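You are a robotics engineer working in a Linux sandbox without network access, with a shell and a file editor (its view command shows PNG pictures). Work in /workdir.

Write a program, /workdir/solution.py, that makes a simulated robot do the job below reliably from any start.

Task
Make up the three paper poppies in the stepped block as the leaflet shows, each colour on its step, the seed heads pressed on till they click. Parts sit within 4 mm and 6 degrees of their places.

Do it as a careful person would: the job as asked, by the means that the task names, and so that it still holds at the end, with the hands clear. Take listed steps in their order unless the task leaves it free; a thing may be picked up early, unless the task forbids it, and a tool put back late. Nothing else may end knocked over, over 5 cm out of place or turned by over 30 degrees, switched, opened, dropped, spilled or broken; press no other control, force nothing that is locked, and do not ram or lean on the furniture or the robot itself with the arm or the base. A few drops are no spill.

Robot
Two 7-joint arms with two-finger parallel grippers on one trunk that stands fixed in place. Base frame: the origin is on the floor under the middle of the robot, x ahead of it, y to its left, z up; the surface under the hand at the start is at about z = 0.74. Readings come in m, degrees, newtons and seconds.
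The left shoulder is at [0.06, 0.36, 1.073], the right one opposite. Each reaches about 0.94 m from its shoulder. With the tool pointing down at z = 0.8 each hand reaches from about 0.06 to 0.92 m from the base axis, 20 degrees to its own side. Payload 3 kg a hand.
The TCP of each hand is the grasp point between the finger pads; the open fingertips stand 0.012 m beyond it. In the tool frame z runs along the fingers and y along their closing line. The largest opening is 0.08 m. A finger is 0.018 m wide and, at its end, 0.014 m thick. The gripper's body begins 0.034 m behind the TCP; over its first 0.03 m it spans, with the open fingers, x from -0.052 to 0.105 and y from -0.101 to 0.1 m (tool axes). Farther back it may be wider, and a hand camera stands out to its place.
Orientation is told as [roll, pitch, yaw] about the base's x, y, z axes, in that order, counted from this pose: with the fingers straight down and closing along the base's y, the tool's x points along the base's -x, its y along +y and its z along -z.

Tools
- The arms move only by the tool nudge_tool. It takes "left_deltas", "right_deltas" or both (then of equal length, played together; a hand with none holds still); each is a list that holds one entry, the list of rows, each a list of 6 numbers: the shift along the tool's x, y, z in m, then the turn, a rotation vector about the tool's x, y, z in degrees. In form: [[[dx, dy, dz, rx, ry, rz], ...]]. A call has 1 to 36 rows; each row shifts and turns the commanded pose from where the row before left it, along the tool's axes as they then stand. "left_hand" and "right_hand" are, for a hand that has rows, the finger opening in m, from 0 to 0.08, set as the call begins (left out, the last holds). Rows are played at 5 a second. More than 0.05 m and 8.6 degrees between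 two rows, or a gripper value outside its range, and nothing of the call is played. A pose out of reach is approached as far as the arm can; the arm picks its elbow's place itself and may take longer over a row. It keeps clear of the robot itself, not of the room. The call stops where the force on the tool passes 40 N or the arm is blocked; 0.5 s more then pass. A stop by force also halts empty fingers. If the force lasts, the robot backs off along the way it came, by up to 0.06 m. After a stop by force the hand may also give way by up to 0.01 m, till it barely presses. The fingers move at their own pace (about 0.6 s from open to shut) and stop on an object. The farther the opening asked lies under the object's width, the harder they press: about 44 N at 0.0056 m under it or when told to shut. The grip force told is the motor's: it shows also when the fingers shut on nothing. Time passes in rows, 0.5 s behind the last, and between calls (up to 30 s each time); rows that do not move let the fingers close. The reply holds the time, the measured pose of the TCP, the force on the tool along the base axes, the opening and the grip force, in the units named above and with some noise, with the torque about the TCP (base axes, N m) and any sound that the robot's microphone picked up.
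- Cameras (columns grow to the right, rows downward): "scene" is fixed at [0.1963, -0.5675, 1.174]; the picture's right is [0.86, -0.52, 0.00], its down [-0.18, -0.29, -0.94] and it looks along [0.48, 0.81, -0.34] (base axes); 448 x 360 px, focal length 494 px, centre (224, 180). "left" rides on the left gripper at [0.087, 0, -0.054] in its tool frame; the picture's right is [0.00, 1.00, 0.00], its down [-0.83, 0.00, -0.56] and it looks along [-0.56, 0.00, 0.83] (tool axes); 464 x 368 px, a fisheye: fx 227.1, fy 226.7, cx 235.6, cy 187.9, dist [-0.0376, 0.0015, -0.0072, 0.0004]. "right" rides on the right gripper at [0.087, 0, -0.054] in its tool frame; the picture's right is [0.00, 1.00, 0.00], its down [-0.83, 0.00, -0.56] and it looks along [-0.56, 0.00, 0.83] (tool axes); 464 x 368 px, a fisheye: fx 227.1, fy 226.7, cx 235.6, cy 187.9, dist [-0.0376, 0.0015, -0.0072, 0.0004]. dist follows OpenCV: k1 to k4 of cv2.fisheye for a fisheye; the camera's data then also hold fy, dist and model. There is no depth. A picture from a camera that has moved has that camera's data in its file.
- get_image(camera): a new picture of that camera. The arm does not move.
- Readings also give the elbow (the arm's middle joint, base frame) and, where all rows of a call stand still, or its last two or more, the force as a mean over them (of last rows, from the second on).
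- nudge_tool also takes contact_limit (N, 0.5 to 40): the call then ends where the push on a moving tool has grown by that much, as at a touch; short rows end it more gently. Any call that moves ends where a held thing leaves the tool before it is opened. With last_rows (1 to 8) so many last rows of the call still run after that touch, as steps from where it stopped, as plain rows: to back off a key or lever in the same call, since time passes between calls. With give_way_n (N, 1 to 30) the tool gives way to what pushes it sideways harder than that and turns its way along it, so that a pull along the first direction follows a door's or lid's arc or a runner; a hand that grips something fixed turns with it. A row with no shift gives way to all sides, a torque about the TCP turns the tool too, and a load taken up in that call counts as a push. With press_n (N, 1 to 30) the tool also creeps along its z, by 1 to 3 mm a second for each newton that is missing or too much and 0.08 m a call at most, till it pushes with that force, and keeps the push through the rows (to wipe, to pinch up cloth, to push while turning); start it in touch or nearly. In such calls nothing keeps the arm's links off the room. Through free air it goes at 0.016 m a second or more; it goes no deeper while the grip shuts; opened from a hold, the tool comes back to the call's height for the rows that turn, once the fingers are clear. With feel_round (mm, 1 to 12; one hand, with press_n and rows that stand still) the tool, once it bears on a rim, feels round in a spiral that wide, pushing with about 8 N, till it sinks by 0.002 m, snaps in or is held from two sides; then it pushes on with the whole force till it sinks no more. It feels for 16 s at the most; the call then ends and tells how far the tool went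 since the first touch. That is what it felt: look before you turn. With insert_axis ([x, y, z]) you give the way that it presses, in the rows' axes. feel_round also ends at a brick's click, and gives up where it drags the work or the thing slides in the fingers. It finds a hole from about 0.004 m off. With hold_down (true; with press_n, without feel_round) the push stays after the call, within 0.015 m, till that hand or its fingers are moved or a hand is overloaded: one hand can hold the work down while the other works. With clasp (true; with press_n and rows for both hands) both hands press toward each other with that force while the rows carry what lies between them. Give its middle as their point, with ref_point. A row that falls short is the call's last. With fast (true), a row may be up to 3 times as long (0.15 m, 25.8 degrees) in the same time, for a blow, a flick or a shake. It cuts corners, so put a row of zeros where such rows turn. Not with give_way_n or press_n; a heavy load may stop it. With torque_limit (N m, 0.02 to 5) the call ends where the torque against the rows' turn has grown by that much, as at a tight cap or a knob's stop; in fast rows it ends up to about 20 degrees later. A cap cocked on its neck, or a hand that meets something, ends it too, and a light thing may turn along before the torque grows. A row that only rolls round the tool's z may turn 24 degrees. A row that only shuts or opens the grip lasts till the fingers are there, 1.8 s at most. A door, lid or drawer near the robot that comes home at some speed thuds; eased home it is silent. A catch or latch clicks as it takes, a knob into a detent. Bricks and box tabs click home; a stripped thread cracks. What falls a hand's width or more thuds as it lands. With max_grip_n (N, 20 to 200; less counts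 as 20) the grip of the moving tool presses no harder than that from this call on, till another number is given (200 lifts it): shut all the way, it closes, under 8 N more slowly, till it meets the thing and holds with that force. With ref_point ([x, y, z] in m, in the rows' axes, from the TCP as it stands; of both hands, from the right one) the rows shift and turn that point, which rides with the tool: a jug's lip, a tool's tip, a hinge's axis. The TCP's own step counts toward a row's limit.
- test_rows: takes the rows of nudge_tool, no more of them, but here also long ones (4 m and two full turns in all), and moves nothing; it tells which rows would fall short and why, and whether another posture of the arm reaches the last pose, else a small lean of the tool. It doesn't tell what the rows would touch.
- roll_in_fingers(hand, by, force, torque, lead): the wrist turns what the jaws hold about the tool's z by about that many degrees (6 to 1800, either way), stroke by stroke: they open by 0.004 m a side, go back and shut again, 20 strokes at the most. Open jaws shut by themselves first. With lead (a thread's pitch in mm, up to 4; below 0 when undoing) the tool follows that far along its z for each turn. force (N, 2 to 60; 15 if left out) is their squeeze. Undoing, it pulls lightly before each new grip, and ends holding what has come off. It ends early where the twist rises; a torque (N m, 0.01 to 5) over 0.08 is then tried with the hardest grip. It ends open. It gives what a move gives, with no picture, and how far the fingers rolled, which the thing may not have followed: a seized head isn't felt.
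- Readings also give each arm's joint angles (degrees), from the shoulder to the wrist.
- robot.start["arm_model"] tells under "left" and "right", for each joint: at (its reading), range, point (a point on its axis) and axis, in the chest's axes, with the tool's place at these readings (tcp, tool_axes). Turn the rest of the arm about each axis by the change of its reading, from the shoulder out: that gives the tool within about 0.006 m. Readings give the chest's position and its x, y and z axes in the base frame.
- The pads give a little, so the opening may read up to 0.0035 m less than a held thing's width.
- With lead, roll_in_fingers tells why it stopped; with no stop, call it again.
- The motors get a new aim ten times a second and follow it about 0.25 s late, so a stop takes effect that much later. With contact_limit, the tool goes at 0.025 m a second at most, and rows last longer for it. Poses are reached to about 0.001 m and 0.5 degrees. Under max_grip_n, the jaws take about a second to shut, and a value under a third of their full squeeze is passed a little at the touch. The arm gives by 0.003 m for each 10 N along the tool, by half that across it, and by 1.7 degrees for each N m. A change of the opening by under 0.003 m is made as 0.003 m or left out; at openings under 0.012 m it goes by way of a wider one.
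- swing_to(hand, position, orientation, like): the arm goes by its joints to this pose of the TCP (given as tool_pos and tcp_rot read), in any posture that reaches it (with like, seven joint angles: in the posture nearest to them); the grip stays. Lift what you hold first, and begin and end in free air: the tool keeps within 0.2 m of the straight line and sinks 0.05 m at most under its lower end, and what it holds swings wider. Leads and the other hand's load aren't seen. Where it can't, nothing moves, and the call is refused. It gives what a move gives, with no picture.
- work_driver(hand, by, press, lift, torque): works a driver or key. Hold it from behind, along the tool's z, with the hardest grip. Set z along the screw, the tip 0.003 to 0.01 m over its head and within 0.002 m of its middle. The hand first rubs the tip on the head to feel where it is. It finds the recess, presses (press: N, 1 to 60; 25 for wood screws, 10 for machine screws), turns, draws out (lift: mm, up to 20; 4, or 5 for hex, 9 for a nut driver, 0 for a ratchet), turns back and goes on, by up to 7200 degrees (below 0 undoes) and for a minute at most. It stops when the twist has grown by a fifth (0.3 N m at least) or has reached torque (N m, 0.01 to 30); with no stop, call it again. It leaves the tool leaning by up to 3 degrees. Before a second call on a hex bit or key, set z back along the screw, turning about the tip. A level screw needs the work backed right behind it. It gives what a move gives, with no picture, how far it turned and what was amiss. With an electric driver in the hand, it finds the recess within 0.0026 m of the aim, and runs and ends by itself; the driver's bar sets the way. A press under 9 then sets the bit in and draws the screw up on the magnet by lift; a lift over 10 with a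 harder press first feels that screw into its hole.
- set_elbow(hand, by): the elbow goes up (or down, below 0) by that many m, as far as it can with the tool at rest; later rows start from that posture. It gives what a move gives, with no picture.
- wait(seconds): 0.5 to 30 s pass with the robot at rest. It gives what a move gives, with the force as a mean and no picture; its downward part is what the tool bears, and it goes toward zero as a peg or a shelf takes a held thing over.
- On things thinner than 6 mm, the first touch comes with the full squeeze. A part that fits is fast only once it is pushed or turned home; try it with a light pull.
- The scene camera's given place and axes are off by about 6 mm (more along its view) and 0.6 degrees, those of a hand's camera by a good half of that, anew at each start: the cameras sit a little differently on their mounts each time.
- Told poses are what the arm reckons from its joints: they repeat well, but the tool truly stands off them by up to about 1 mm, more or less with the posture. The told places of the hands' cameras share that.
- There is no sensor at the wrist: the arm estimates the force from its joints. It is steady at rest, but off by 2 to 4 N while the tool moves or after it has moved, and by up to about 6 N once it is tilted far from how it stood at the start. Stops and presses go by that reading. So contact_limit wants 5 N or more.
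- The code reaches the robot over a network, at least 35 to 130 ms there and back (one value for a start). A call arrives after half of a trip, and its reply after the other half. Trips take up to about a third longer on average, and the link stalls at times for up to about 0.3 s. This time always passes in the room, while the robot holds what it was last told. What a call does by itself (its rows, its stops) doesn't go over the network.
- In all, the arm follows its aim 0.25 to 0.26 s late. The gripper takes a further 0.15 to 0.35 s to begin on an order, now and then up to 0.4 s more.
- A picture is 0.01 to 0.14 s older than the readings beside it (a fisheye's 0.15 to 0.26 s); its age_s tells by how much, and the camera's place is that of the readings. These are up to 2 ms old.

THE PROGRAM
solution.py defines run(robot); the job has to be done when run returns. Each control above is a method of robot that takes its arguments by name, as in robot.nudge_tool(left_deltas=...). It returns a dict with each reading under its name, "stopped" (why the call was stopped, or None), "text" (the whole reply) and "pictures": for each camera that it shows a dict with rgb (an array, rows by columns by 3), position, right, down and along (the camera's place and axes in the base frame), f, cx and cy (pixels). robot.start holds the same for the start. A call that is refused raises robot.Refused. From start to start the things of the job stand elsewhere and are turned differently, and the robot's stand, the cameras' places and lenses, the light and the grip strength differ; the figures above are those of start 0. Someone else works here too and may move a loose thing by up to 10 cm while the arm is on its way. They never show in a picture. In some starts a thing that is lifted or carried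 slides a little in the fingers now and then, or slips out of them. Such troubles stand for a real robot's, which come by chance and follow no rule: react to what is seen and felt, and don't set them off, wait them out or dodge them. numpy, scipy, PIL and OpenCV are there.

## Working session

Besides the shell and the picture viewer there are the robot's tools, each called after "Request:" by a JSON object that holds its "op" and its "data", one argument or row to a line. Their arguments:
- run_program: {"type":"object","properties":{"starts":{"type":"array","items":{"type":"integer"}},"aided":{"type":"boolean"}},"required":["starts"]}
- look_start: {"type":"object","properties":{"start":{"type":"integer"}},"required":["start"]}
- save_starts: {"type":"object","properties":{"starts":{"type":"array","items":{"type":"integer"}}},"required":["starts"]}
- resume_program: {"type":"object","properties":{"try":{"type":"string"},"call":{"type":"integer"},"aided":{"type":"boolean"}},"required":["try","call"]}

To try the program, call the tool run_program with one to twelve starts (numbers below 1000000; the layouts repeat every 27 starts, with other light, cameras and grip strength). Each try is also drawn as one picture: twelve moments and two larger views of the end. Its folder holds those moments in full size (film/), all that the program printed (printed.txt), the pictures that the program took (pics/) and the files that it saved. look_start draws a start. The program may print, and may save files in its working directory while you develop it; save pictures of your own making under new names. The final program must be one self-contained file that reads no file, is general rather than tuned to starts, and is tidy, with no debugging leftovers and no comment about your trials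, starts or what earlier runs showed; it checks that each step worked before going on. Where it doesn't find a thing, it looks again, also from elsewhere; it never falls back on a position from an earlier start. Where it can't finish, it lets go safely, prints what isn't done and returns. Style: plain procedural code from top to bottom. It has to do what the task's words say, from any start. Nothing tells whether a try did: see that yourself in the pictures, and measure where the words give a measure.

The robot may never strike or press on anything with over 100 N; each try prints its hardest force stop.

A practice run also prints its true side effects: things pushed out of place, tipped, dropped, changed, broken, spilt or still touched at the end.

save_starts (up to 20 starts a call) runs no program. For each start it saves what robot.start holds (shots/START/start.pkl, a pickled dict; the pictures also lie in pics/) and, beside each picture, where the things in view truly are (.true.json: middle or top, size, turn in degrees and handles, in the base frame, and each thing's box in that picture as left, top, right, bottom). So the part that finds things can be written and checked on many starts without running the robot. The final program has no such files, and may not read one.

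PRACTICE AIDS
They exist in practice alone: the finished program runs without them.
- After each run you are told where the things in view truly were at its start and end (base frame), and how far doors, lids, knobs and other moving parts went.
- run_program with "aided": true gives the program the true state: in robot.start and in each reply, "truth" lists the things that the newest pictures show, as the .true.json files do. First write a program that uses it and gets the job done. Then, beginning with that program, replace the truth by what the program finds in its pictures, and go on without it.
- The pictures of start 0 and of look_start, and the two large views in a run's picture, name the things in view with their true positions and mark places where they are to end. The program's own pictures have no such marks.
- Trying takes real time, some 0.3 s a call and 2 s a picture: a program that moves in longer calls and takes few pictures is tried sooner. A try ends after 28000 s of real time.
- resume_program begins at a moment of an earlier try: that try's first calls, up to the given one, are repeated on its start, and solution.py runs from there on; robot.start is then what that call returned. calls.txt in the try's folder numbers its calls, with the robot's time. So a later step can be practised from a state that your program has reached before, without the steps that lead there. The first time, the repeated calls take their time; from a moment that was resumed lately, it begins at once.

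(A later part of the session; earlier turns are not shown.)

View /workdir/tmp/m1.png

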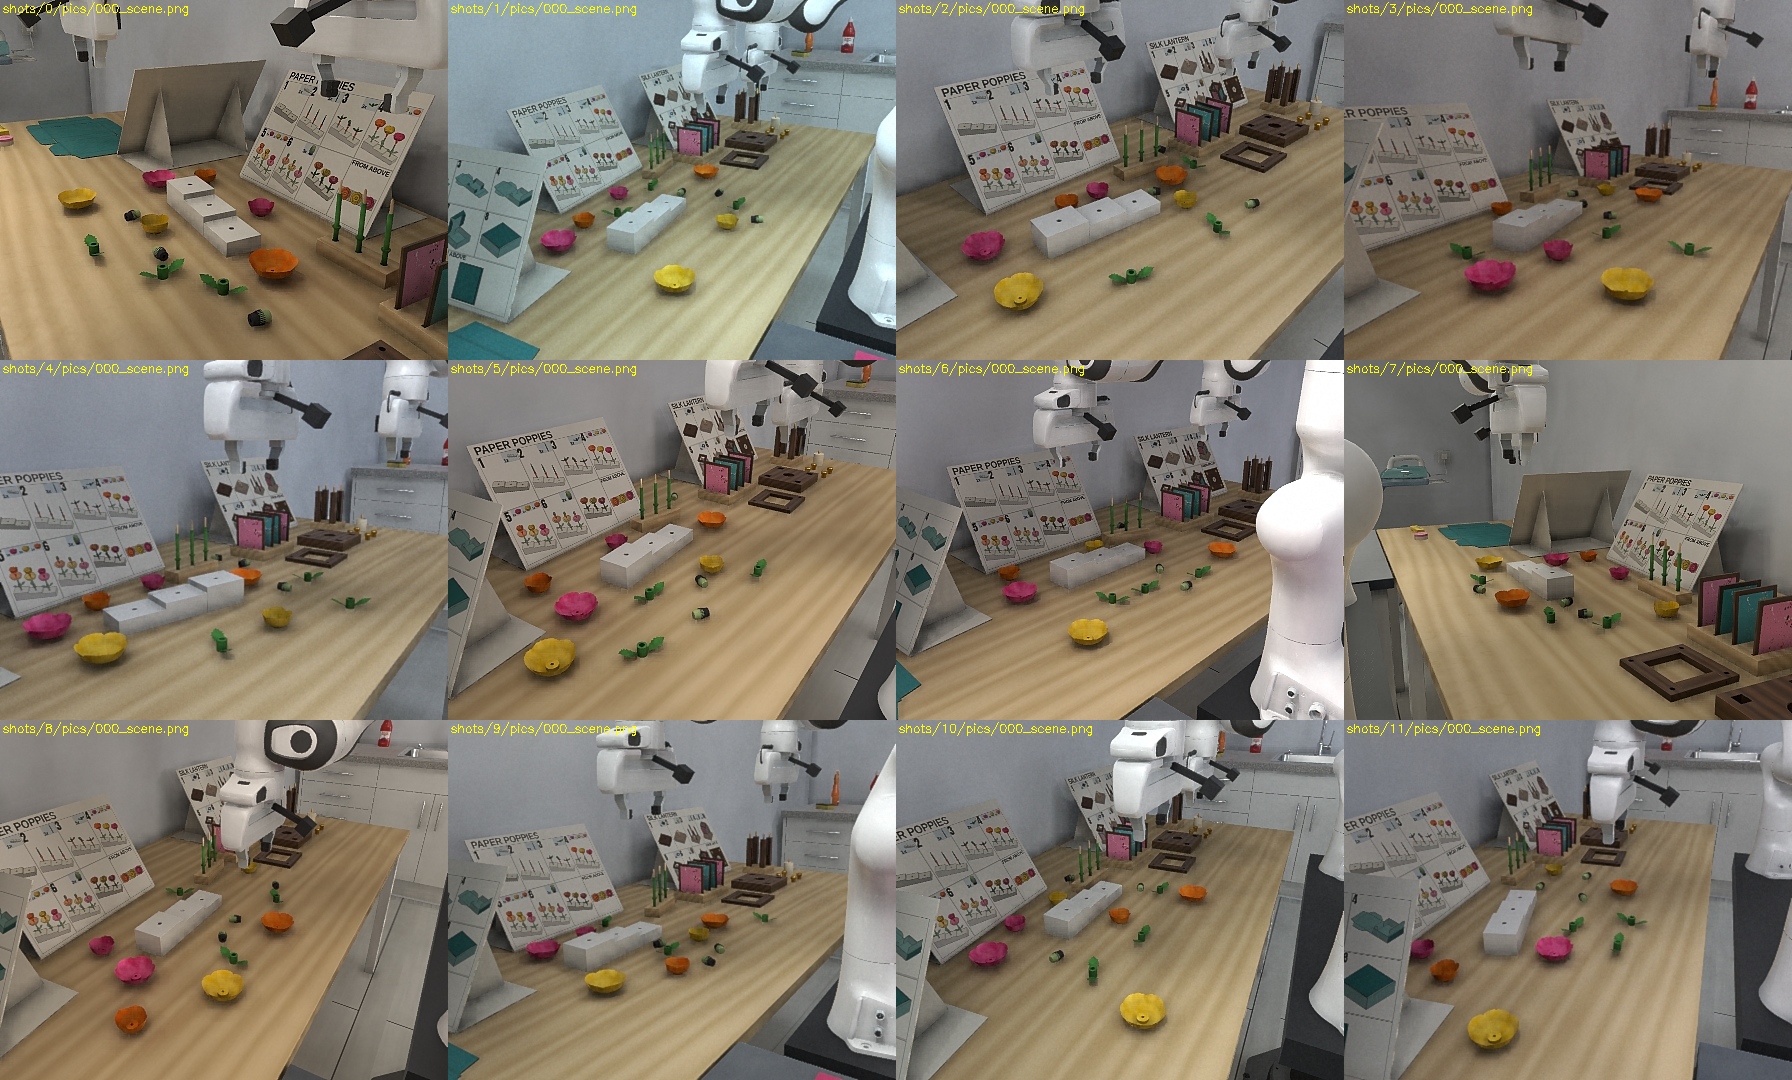

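View /workdir/tmp/m2.png

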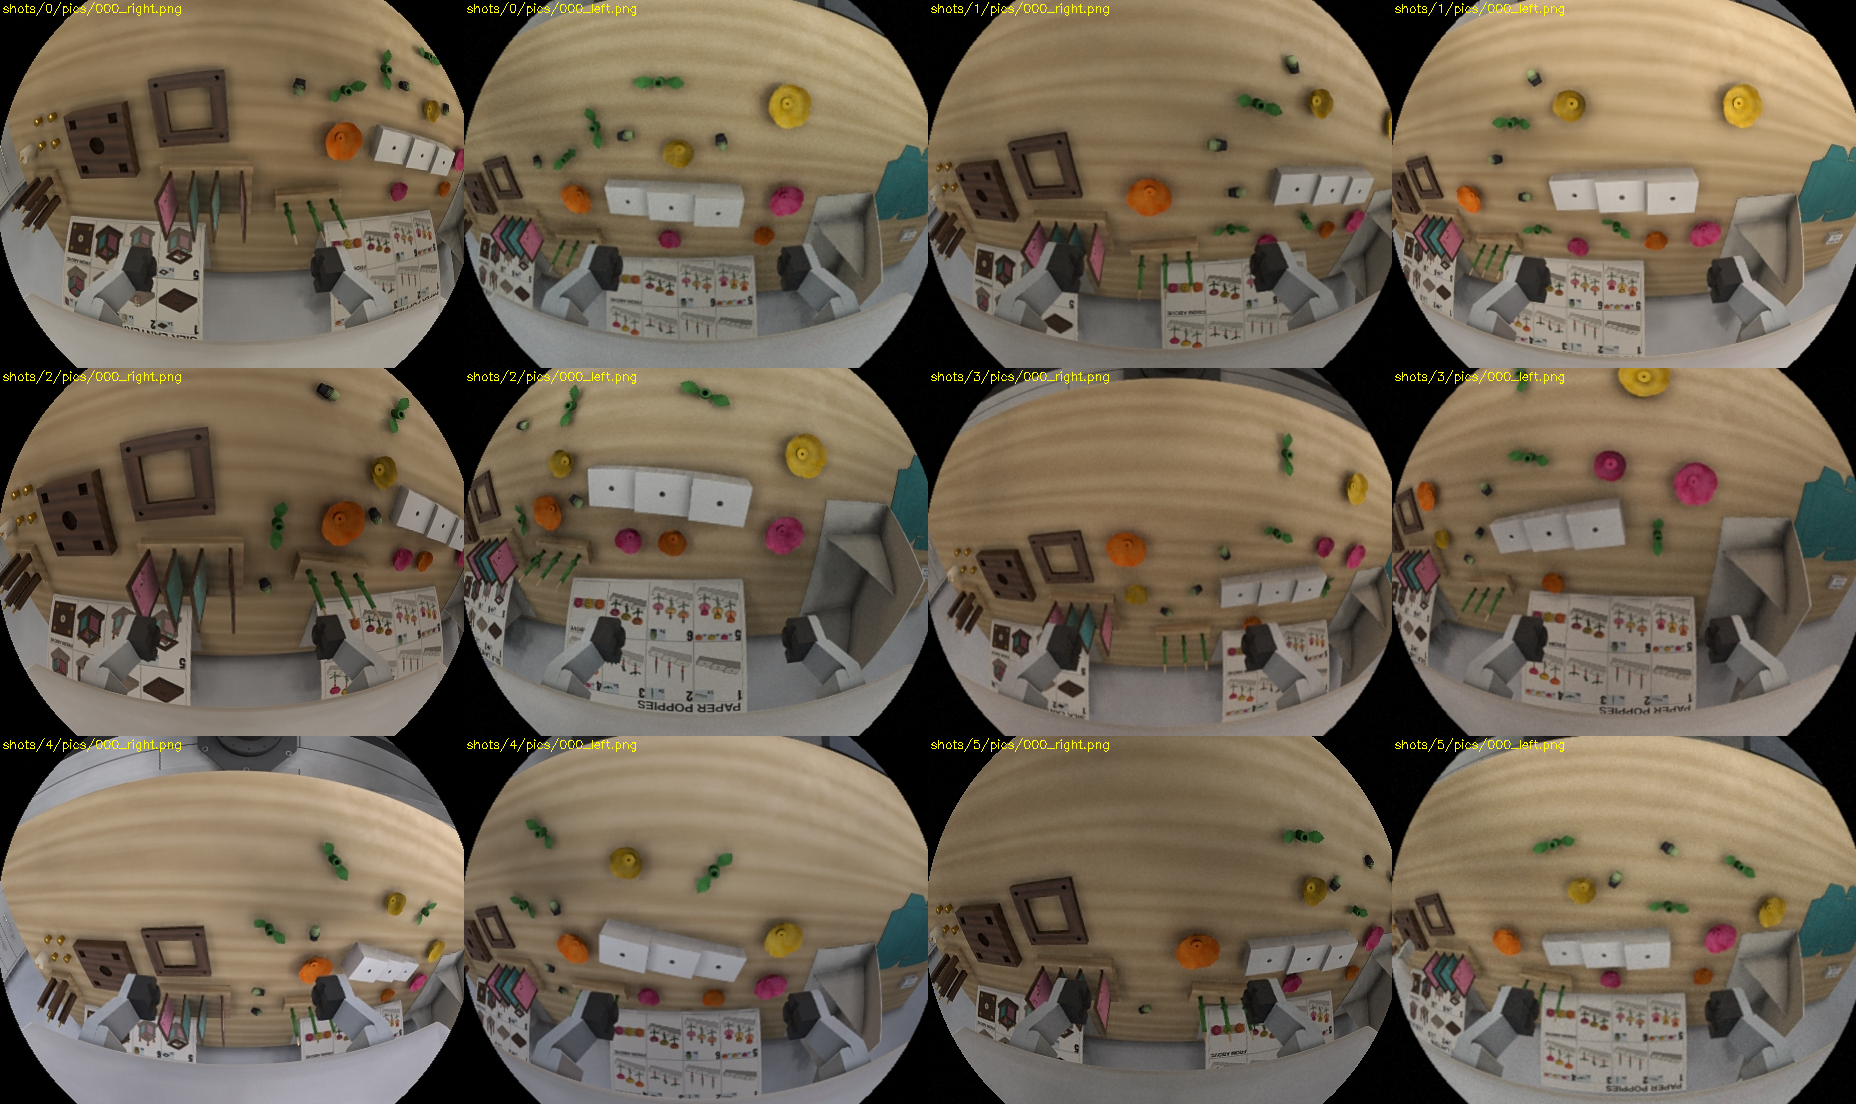

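```bash
cd /workdir; python3 -c "
import cv2
a=cv2.imread('shots/2/pics/000_scene.png')[50:230,20:260]
b=cv2.imread('shots/5/pics/000_scene.png')[50:230,0:240]
c=cv2.imread('shots/0/pics/000_scene.png')[60:240,208:448]
d=cv2.imread('shots/0/pics/000_scene.png')[170:350,50:290]
import numpy as np
M=np.vstack([np.hstack([a,b]),np.hstack([c,d])])
cv2.imwrite('tmp/z.png',cv2.resize(M,None,fx=4,fy=4,interpolation=cv2.INTER_CUBIC))
"
cat > tmp/truth.py <<'E'
import json,pickle
def truth(s):
    T={}
    for c in ['scene','left','right']:
        for t in json.load(open(f'/workdir/shots/{s}/pics/000_{c}.true.json'))['things']:
            T[(t['name'],tuple(t['centre']))]=t
    return list(T.values())
E
cat > tmp/lay.py <<'E'
import cv2,numpy as np
from truth import truth
M=[]
for s in range(28):
    S=500
    im=np.full((330,470,3),255,np.uint8)
    P=lambda x,y:(int((0.68-y)*S),int((0.95-x)*S))
    for t in truth(s):
        c=t['centre'];n=t['name'];y=np.radians(t['yaw'])
        col=(0,150,0)
        if 'orange' in n: col=(0,128,255)
        if 'pink' in n: col=(180,50,255)
        if 'yellow' in n: col=(0,220,220)
        if 'cup' in n: cv2.circle(im,P(*c[:2]),int(t['size'][0]/2*S),col,-1)
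        elif 'head' in n:
            cv2.circle(im,P(*c[:2]),5,(0,0,0),-1); cv2.line(im,P(*c[:2]),P(c[0]+.02*np.cos(y),c[1]+.02*np.sin(y)),(0,0,0),2)
        else:
            a,b=t['size'][:2]
            pts=[P(c[0]+u*a/2*np.cos(y)-v*b/2*np.sin(y),c[1]+u*a/2*np.sin(y)+v*b/2*np.cos(y)) for u,v in((1,1),(1,-1),(-1,-1),(-1,1))]
            cv2.fillPoly(im,[np.array(pts)],col if 'block' not in n else (150,150,150))
            if 'block' in n: cv2.circle(im,P(c[0]+.12*np.cos(y),c[1]+.12*np.sin(y)),4,(0,0,255),-1)
    for x in(.4,.6,.8): cv2.line(im,P(x,.68),P(x,-.26),(220,220,220))
    for y in(-.2,0,.2,.4,.6): cv2.line(im,P(.3,y),P(.95,y),(220,220,220))
    cv2.putText(im,str(s),(5,20),0,.7,(0,0,0),2); cv2.rectangle(im,(0,0),(469,329),(0,0,0))
    M.append(im)
cv2.imwrite('/workdir/tmp/lay.png',np.vstack([np.hstack(M[i:i+4]) for i in range(0,28,4)]))
E
cd tmp; python3 lay.py; python3 -c "
from truth import truth
import collections,numpy as np
D=collections.defaultdict(list)
for s in range(40):
    T=truth(s)
    if len(T)!=16: print(s,len(T))
    for t in T: D[t['name']].append(t['centre']+t['size']+[t['tilt']]+t['foot_top_z'])
for k,v in D.items(): print(k,np.min(v,0),np.max(v,0),sep='\n   ')
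"
```

```text
stepped block
   [0.405 0.207 0.767 0.282 0.072 0.054 0.    0.74  0.794]
   [0.726 0.386 0.767 0.282 0.072 0.054 0.    0.74  0.794]
poppy stem
   [ 0.701 -0.098  0.814  0.016  0.016  0.137  0.     0.746  0.883]
   [0.845 0.233 0.814 0.016 0.016 0.137 0.    0.746 0.883]
leaf collar
   [ 0.355 -0.11   0.751  0.088  0.024  0.021  0.     0.74   0.761]
   [0.831 0.534 0.751 0.088 0.024 0.021 0.    0.74  0.761]
large orange petal cup
   [ 0.453 -0.118  0.754  0.084  0.08   0.029  0.     0.74   0.769]
   [0.688 0.257 0.754 0.084 0.08  0.029 0.    0.74  0.769]
small orange petal cup
   [0.466 0.207 0.753 0.058 0.055 0.027 0.    0.74  0.767]
   [0.834 0.642 0.753 0.058 0.055 0.027 0.    0.74  0.767]
large yellow petal cup
   [0.383 0.325 0.754 0.084 0.08  0.029 0.    0.74  0.769]
   [0.694 0.628 0.754 0.084 0.08  0.029 0.    0.74  0.769]
small yellow petal cup
   [ 0.414 -0.108  0.753  0.058  0.055  0.027  0.     0.74   0.767]
   [0.811 0.29  0.753 0.058 0.055 0.027 0.    0.74  0.767]
large pink petal cup
   [0.431 0.363 0.754 0.084 0.08  0.029 0.    0.74  0.769]
   [0.796 0.572 0.754 0.084 0.08  0.029 0.    0.74  0.769]
small pink petal cup
   [ 0.534 -0.048  0.753  0.058  0.055  0.027  0.     0.74   0.767]
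   [0.835 0.499 0.753 0.058 0.055 0.027 0.    0.74  0.767]
seed head
   [ 3.74e-01 -1.32e-01  7.49e-01  1.80e-02  1.80e-02  3.10e-02  9.00e+01
  7.40e-01  7.58e-01]
   [8.77e-01 4.73e-01 7.49e-01 1.80e-02 1.80e-02 3.10e-02 9.00e+01 7.40e-01
 7.58e-01]
```

View /workdir/tmp/z.png

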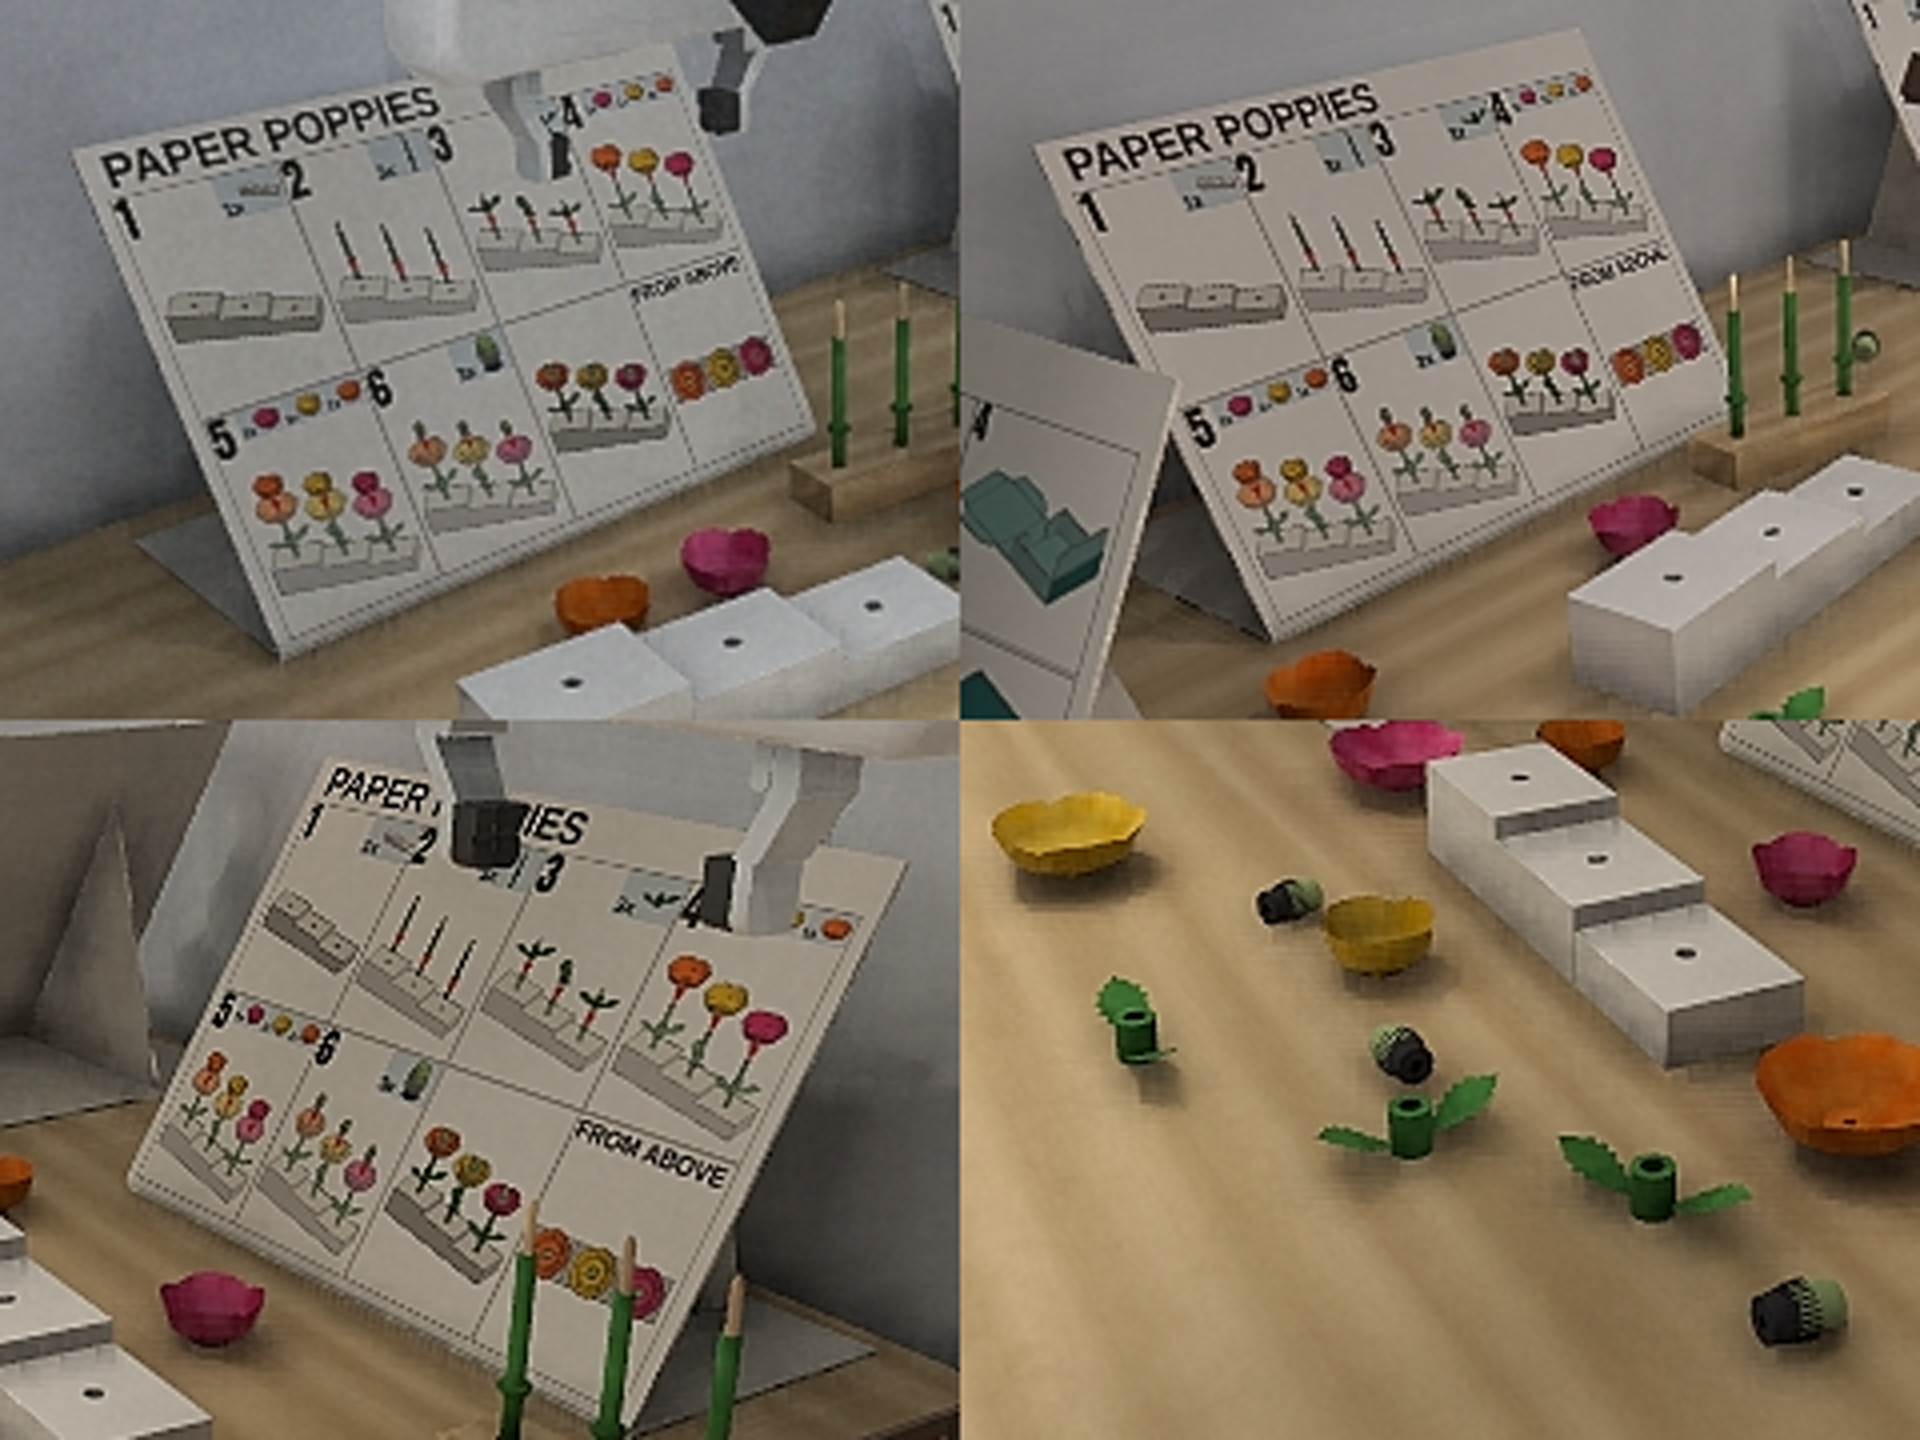

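View /workdir/tmp/lay.png

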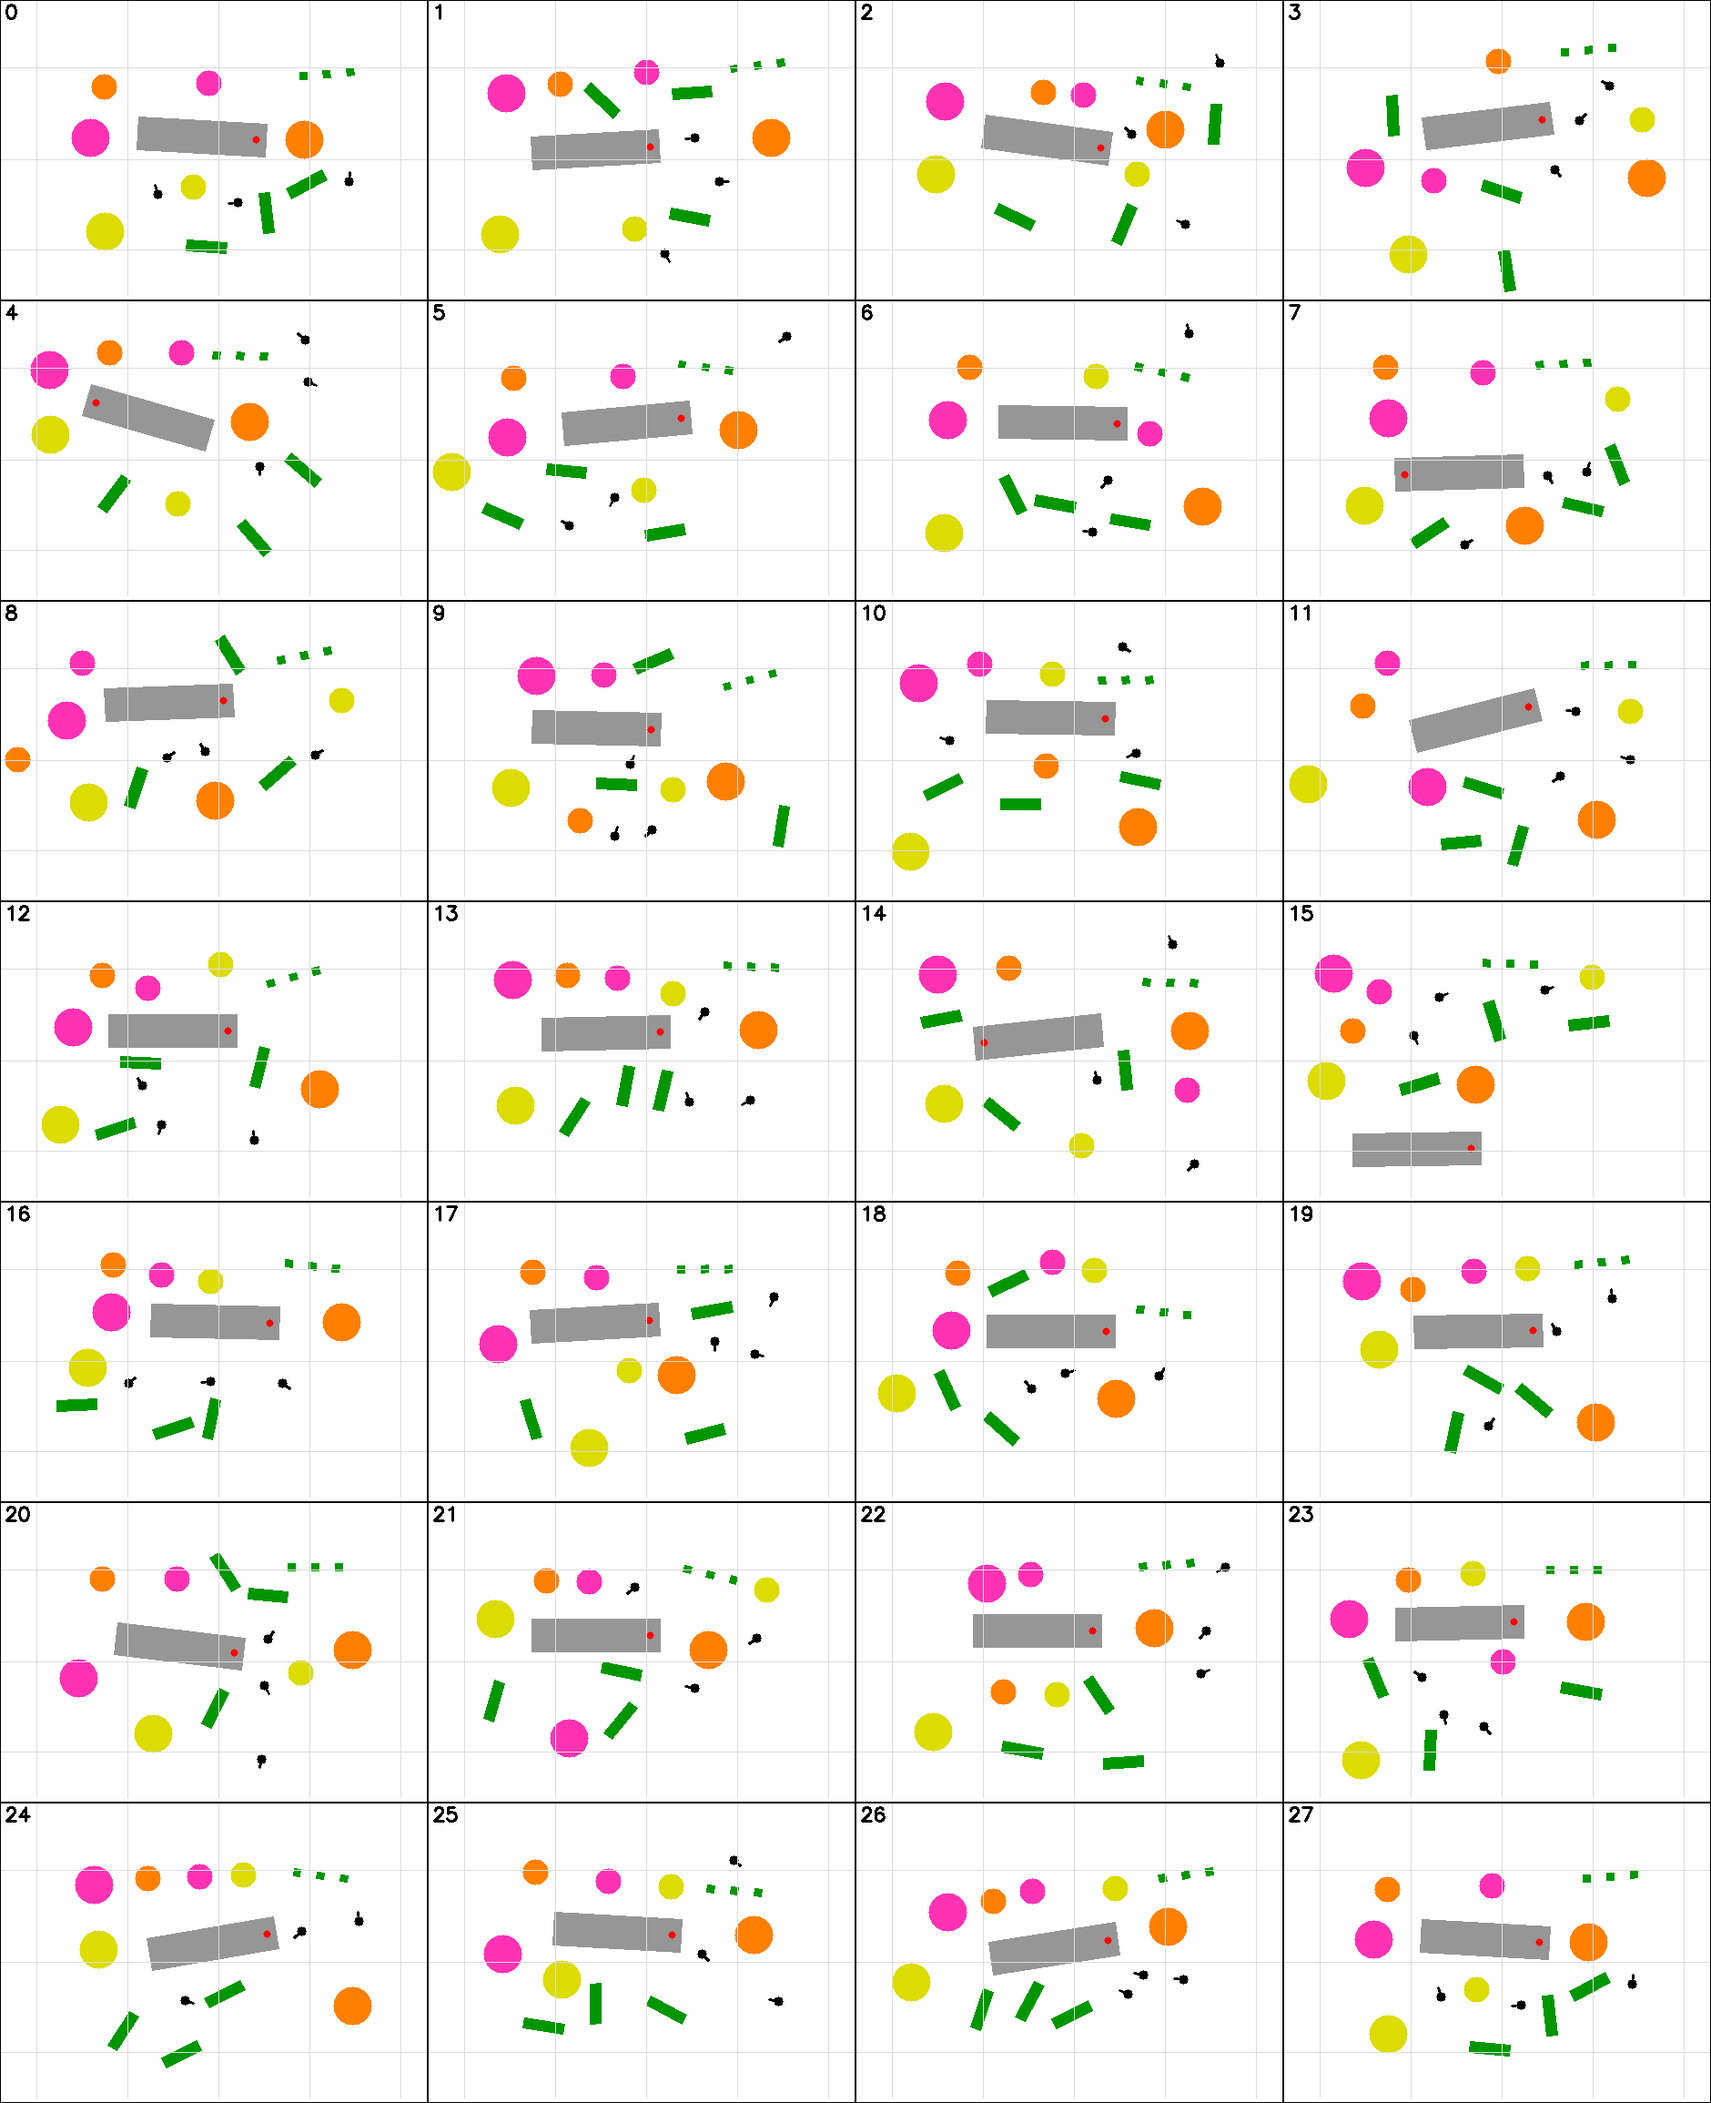

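```bash
cd /workdir; mkdir -p dev; cat > dev/lib0.py <<'E'
import numpy as np, cv2, pickle
from scipy.spatial.transform import Rotation as Rot
DOWN = np.diag([-1.0, 1.0, -1.0])
S = {}
def rot(roll=0, pitch=0, yaw=0):
    return Rot.from_euler('xyz', [roll, pitch, yaw], degrees=True).as_matrix() @ DOWN
def note(r):
    for k, v in r.items():
        S[k] = v
    return r
def pose(h):
    return np.array(S[h + '_tool_pos'], float), rot(*S[h + '_tcp_rot'])
def rows_to(p0, R0, p1, R1, step=0.045, turn=8.0):
    rv = Rot.from_matrix(R0.T @ R1).as_rotvec(degrees=True)
    n = max(1, int(np.ceil(max(np.linalg.norm(p1 - p0) / step, np.linalg.norm(rv) / turn))))
    rows = []
    for i in range(n):
        Ri = R0 @ Rot.from_rotvec(rv * i / n, degrees=True).as_matrix()
        rows.append([float(v) for v in np.r_[Ri.T @ (p1 - p0) / n, rv / n]])
    return rows
def go(robot, h, p, R=None, hand=None, step=0.045, turn=8.0, still=0, **kw):
    p0, R0 = pose(h)
    R = R0 if R is None else R
    rows = rows_to(p0, R0, np.array(p, float), R, step, turn) + [[0.0] * 6] * still
    if hand is not None: kw[h + '_hand'] = hand
    for i in range(0, len(rows), 36):
        r = note(robot.nudge_tool(**{h + '_deltas': [rows[i:i + 36]]}, **kw))
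        if r['stopped']: break
    p1, R1 = pose(h)
    print('go', h, np.round(p, 4), 'err', np.round((p1 - p) * 1000, 1), round(np.degrees(Rot.from_matrix(R1.T @ R).magnitude()), 2), 'F', r[h + '_contact_force'], 'op', r[h + '_opening'], r[h + '_finger_force'], 'stop', r['stopped'], 't', r['time_s'], list(r.get('pictures', {})), extra(r))
    return r
def extra(r):
    return [l for l in r['text'].split('\n') if not l.startswith(('left_', 'right_', 'chest', 'time_s', 'pictures'))]
def grip(robot, h, w, n=4, **kw):
    r = note(robot.nudge_tool(**{h + '_deltas': [[[0.0] * 6] * n], h + '_hand': w}, **kw))
    print('grip', h, w, 'F', r[h + '_contact_force'], 'op', r[h + '_opening'], r[h + '_finger_force'], 'stop', r['stopped'], extra(r))
    return r
CAM = np.array([0.087, 0, -0.054]); ALONG = np.array([-0.563, 0, 0.826])
def view_pose(target, R, d):
    return np.array(target) - R @ (CAM + ALONG * d)
def snap(robot, cam, name=None):
    r = robot.get_image(camera=cam)
    p = r['pictures'][cam]
    if name:
        pickle.dump({'pic': p, 'truth': r.get('truth'), 'state': {k: v for k, v in S.items() if k not in ('pictures',)}}, open(name + '.pkl', 'wb'))
    return p
E
cat > dev/e1.py <<'E'
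def run(robot):
    note(robot.start)
    print(robot.start.get('truth'))
    h='left'
    go(robot,'right',[0.45,-0.35,1.05])
    R=rot(0,-15,0)
    go(robot,h,[0.72,0.2,1.0],R)
    snap(robot,h,'a0')
    go(robot,h,[0.78,0.3,0.93],R)
    snap(robot,h,'a1')
    go(robot,h,[0.78,0.2,0.93],R)
    snap(robot,h,'a2')
    R=rot(0,0,0)
    go(robot,h,[0.6,0.4,0.93],R)
    go(robot,h,[0.441,0.45,0.85],R)
    snap(robot,h,'a3')
    go(robot,h,[0.441,0.45,0.79],R)
    snap(robot,h,'a4')
    R=rot(0,25,0)
    go(robot,h,view_pose([0.441,0.45,0.75],R,0.14),R)
    snap(robot,h,'a5')
    R=rot(0,0,0)
    go(robot,h,[0.441,0.45,0.85],R)
    go(robot,h,[0.538,0.256,0.85],R)
    go(robot,h,[0.538,0.256,0.79],R)
    snap(robot,h,'a6')
    go(robot,h,[0.408,0.226,0.79],R)
    snap(robot,h,'a7')
    go(robot,h,[0.505,0.157,0.79],R)
    snap(robot,h,'a8')
    r=go(robot,h,[0.505,0.157,0.9],R)
    print(r['text'], r.keys())
E
cat dev/lib0.py dev/e1.py > solution.py
```

```text
(no output)
```

Request:
{"op": "run_program", "data": {
  "starts": [0],
  "aided": true
}}

```text
start 0: the program ran to its end; ended at 21 s after 23 calls; force stops 0; side effects: none; picture: runs/004_start0/film.png
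truly, at the start (base frame, m): stepped block middle [0.649, 0.236, 0.767], turned -93.0 degrees; poppy stem middle [0.783, 0.013, 0.814], turned -85.0 degrees; leaf collar middle [0.482, 0.094, 0.751], turned -173.0 degrees; large orange petal cup middle [0.643, 0.011, 0.754], turned 101.0 degrees; small orange petal cup middle [0.758, 0.451, 0.753], turned -163.0 degrees; poppy stem middle [0.787, -0.038, 0.814], turned -85.0 degrees; leaf collar middle [0.545, 0.006, 0.751], turned 119.0 degrees; large yellow petal cup middle [0.441, 0.45, 0.754], turned 124.0 degrees; small yellow petal cup middle [0.538, 0.256, 0.753], turned 4.0 degrees; poppy stem middle [0.792, -0.09, 0.814], turned -85.0 degrees; leaf collar middle [0.408, 0.226, 0.751], turned 86.0 degrees; large pink petal cup middle [0.647, 0.482, 0.754], turned 48.0 degrees; small pink petal cup middle [0.766, 0.222, 0.753], turned -37.0 degrees; seed head middle [0.523, 0.334, 0.749], turned 15.0 degrees; seed head middle [0.505, 0.157, 0.749], turned 93.0 degrees; seed head middle [0.551, -0.087, 0.749], turned -5.0 degrees
truly, at the end (base frame, m): stepped block middle [0.649, 0.236, 0.767], turned -93.0 degrees; poppy stem middle [0.783, 0.013, 0.814], turned -85.0 degrees; leaf collar middle [0.482, 0.094, 0.751], turned -173.0 degrees; large orange petal cup middle [0.643, 0.011, 0.754], turned 101.0 degrees; small orange petal cup middle [0.758, 0.451, 0.753], turned -163.0 degrees; poppy stem middle [0.787, -0.038, 0.814], turned -85.0 degrees; leaf collar middle [0.545, 0.006, 0.751], turned 119.0 degrees; large yellow petal cup middle [0.441, 0.45, 0.754], turned 124.0 degrees; small yellow petal cup middle [0.538, 0.256, 0.753], turned 4.0 degrees; poppy stem middle [0.792, -0.09, 0.814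], turned -85.0 degrees; leaf collar middle [0.408, 0.226, 0.751], turned 86.0 degrees; large pink petal cup middle [0.647, 0.482, 0.754], turned 48.0 degrees; small pink petal cup middle [0.766, 0.222, 0.753], turned -37.0 degrees; seed head middle [0.523, 0.334, 0.749], turned 15.0 degrees; seed head middle [0.505, 0.157, 0.749], turned 93.0 degrees; seed head middle [0.551, -0.087, 0.749], turned -5.0 degrees
ut the tool's z of: [240.0, -180.0]"]
go left [0.4745 0.45   0.8024] err [-0.5  0.3 -0.2] 0.37 F [-0.2, -2.7, 1.4] op 0.0799 0.1 stop None t 11.9 [] ["left joints allow a turn about the tool's z of: [240.0, -170.0]"]
go left [0.441 0.45  0.85 ] err [-0.4  0.5 -0.7] 0.22 F [-1.1, 0.5, 0.6] op 0.0799 0.0 stop None t 13.3 [] ["left joints allow a turn about the tool's z of: [190.0, -130.0]"]
go left [0.538 0.256 0.85 ] err [ 0.1  0.6 -0.1] 0.14 F [-1.6, -2.9, 1.4] op 0.0799 0.1 stop None t 15.6 [] ["left joints allow a turn about the tool's z of: [260.0, -110.0]"]
go left [0.538 0.256 0.79 ] err [ 0.5 -1.   0.1] 0.14 F [-0.4, -1.2, 1.0] op 0.0799 0.0 stop None t 17.3 [] ["left joints allow a turn about the tool's z of: [270.0, -150.0]"]
go left [0.408 0.226 0.79 ] err [-0.1 -0.1  0.1] 0.5 F [0.9, -0.5, 2.4] op 0.0799 0.1 stop None t 18.5 [] ["left joints allow a turn about the tool's z of: [280.0, -150.0]"]
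go left [0.505 0.157 0.79 ] err [-0.1  0.2 -0.8] 0.41 F [-1.1, -1.7, 0.6] op 0.0799 0.1 stop None t 19.7 [] ["left joints allow a turn about the tool's z of: [280.0, -140.0]"]
go left [0.505 0.157 0.9  ] err [ 0.4 -0.2  0.4] 0.14 F [1.3, -2.6, 1.7] op 0.0799 0.0 stop None t 20.9 [] ["left joints allow a turn about the tool's z of: [240.0, -90.0]"]
time_s: 20.9
left_tool_pos: [0.5054, 0.1568, 0.9004]
left_tcp_rot: [-0.1, 0.1, 0.0]
left_contact_force: [1.3, -2.6, 1.7]
left_wrist_torque: [0.5, -0.02, -0.18]
left_opening: 0.0799
left_finger_force: 0.0
left_joint angles: [14.7, 6.4, 9.6, 139.3, -1.7, 34.4, 25.7]
left_elbow: [0.1688, 0.3171, 1.3779]
right_tool_pos: [0.4505, -0.3498, 1.0498]
right_tcp_rot: [0.0, 0.1, 0.0]
right_contact_force: [0.8, -1.3, 1.2]
right_wrist_torque: [0.04, 0.09, -0.07]
right_opening: 0.0799
right_finger_force: 0.0
right_joint angles: [5.9, -26.3, -4.3, 148.6, -2.2, 57.7, 3.3]
right_elbow: [-0.0052, -0.373, 1.3931]
left joints allow a turn about the tool's z of: [240.0, -90.0]
chest position: [0.0001, -0.0001, 1.0728]
chest axes: [[1.0, 0.0, -0.0001], [0.0, 1.0, 0.0001], [0.0001, -0.0001, 1.0]] dict_keys(['stopped', 'text', 'time_s', 'left_tool_pos', 'left_tcp_rot', 'left_contact_force', 'left_wrist_torque', 'left_opening', 'left_finger_force', 'left_joint angles', 'left_elbow', 'right_tool_pos', 'right_tcp_rot', 'right_contact_force', 'right_wrist_torque', 'right_opening', 'right_finger_force', 'right_joint angles', 'right_elbow', "left joints allow a turn about the tool's z of", 'chest position', 'chest axes', 'truth', 'pictures'])
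```

```bash
cd /workdir; ls -R runs/004_start0 | head -70; cat runs/004_start0/calls.txt; head -c 2500 runs/004_start0/printed.txt | tail -c 800; grep ^go runs/004_start0/printed.txt | cut -c1-130
cat > tmp/pk.py <<'E'
import sys,pickle,cv2,numpy as np
# pk.py out cols scale files
out,cols,sc=sys.argv[1],int(sys.argv[2]),float(sys.argv[3])
ims=[]
for f in sys.argv[4:]:
    p=pickle.load(open(f,'rb'))['pic']
    i=cv2.resize(p['rgb'][:,:,::-1],None,fx=sc,fy=sc,interpolation=cv2.INTER_CUBIC)
    if 'fy' in p: i=np.ascontiguousarray(i[::-1,::-1])
    cv2.putText(i,f.split('/')[-1],(2,16),0,0.6,(0,255,255),1);ims.append(i)
h=max(i.shape[0] for i in ims);w=max(i.shape[1] for i in ims)
M=np.zeros(((len(ims)+cols-1)//cols*h,cols*w,3),np.uint8)
for k,i in enumerate(ims): M[k//cols*h:k//cols*h+i.shape[0],k%cols*w:k%cols*w+i.shape[1]]=i
cv2.imwrite(out,M)
E
D=$(dirname $(find runs/004_start0 -name a0.pkl)); python3 tmp/pk.py tmp/z.png 2 2 $D/a[0-3].pkl; python3 tmp/pk.py tmp/z2.png 2 2 $D/a[4-7].pkl
```

```text
runs/004_start0:
a0.pkl
a1.pkl
a2.pkl
a3.pkl
a4.pkl
a5.pkl
a6.pkl
a7.pkl
a8.pkl
calls.txt
film
film.png
pics
printed.txt
solution.py

runs/004_start0/film:
00_0s.png
01_0s.png
02_6s.png
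03_6s.png
04_6s.png
05_12s.png
06_12s.png
07_17s.png
08_17s.png
09_17s.png
10_21s.png
11_21s.png

runs/004_start0/pics:
000_left.json
000_left.png
000_right.json
000_right.png
000_scene.json
000_scene.png
003_left.json
003_left.png
005_left.json
005_left.png
008_left.json
008_left.png
011_left.json
011_left.png
013_left.json
013_left.png
016_left.json
016_left.png
021_left.json
021_left.png
023_left.json
023_left.png
025_left.json
025_left.png
1 1.6 s nudge_tool
2 3.5 s nudge_tool
3 3.6 s get_image
4 4.9 s nudge_tool
5 5.0 s get_image
6 6.1 s nudge_tool
7 6.2 s get_image
8 7.9 s nudge_tool
9 9.5 s nudge_tool
10 9.5 s get_image
11 10.5 s nudge_tool
12 10.5 s get_image
13 11.9 s nudge_tool
14 11.9 s get_image
15 13.3 s nudge_tool
16 15.6 s nudge_tool
17 17.3 s nudge_tool
18 17.4 s get_image
19 18.5 s nudge_tool
20 18.6 s get_image
21 19.7 s nudge_tool
22 19.8 s get_image
23 20.9 s nudge_tool
.08, 0.029], 'yaw': 48.0, 'tilt': 0, 'foot_top_z': [0.74, 0.769]}, {'name': 'small pink petal cup', 'centre': [0.766, 0.222, 0.753], 'size': [0.058, 0.055, 0.027], 'yaw': -37.0, 'tilt': 0, 'foot_top_z': [0.74, 0.767]}, {'name': 'seed head', 'centre': [0.523, 0.334, 0.749], 'size': [0.018, 0.018, 0.031], 'yaw': 15.0, 'tilt': 90, 'foot_top_z': [0.74, 0.758]}, {'name': 'seed head', 'centre': [0.505, 0.157, 0.749], 'size': [0.018, 0.018, 0.031], 'yaw': 93.0, 'tilt': 90, 'foot_top_z': [0.74, 0.758]}, {'name': 'seed head', 'centre': [0.551, -0.087, 0.749], 'size': [0.018, 0.018, 0.031], 'yaw': -5.0, 'tilt': 90, 'foot_top_z': [0.74, 0.758]}]
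go right [ 0.45 -0.35  1.05] err [ 0.1 -0.5 -0.6] 0.25 F [1.2, 0.1, -0.2] op 0.0799 0.0 stop None t 1.6 [] ["right joints allow a turn about the tool's z of:go right [ 0.45 -0.35  1.05] err [ 0.1 -0.5 -0.6] 0.25 F [1.2, 0.1, -0.2] op 0.0799 0.0 stop None t 1.6 [] ["right joints allow a 
go left [0.72 0.2  1.  ] err [ 0.2 -0.4  0.2] 0.36 F [-0.7, -0.3, 2.6] op 0.0799 0.1 stop None t 3.5 [] ["left joints allow a turn
go left [0.78 0.3  0.93] err [ 0.4 -0.4  0.7] 0.3 F [0.1, -2.2, 1.3] op 0.0799 0.1 stop None t 4.9 [] ["left joints allow a turn a
go left [0.78 0.2  0.93] err [-0.2  0.8 -0.7] 0.49 F [-0.7, 0.8, 0.8] op 0.0799 0.0 stop None t 6.1 [] ["left joints allow a turn 
go left [0.6  0.4  0.93] err [-0.7 -0.7 -0.4] 0.64 F [-1.3, -2.3, -1.0] op 0.0799 0.1 stop None t 7.9 [] ["left joints allow a tur
go left [0.441 0.45  0.85 ] err [-0.3  0.   1.2] 0.36 F [-0.3, -0.5, 2.2] op 0.0799 0.1 stop None t 9.5 [] ["left joints allow a t
go left [0.441 0.45  0.79 ] err [ 0.4 -0.3  0.1] 0.35 F [-2.2, -2.1, 1.9] op 0.0799 0.1 stop None t 10.5 [] ["left joints allow a 
go left [0.4745 0.45   0.8024] err [-0.5  0.3 -0.2] 0.37 F [-0.2, -2.7, 1.4] op 0.0799 0.1 stop None t 11.9 [] ["left joints allow
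go left [0.441 0.45  0.85 ] err [-0.4  0.5 -0.7] 0.22 F [-1.1, 0.5, 0.6] op 0.0799 0.0 stop None t 13.3 [] ["left joints allow a t
go left [0.538 0.256 0.85 ] err [ 0.1  0.6 -0.1] 0.14 F [-1.6, -2.9, 1.4] op 0.0799 0.1 stop None t 15.6 [] ["left joints allow a 
go left [0.538 0.256 0.79 ] err [ 0.5 -1.   0.1] 0.14 F [-0.4, -1.2, 1.0] op 0.0799 0.0 stop None t 17.3 [] ["left joints allow a 
go left [0.408 0.226 0.79 ] err [-0.1 -0.1  0.1] 0.5 F [0.9, -0.5, 2.4] op 0.0799 0.1 stop None t 18.5 [] ["left joints allow a tu
go left [0.505 0.157 0.79 ] err [-0.1  0.2 -0.8] 0.41 F [-1.1, -1.7, 0.6] op 0.0799 0.1 stop None t 19.7 [] ["left joints allow a 
go left [0.505 0.157 0.9  ] err [ 0.4 -0.2  0.4] 0.14 F [1.3, -2.6, 1.7] op 0.0799 0.0 stop None t 20.9 [] ["left joints allow a t
```

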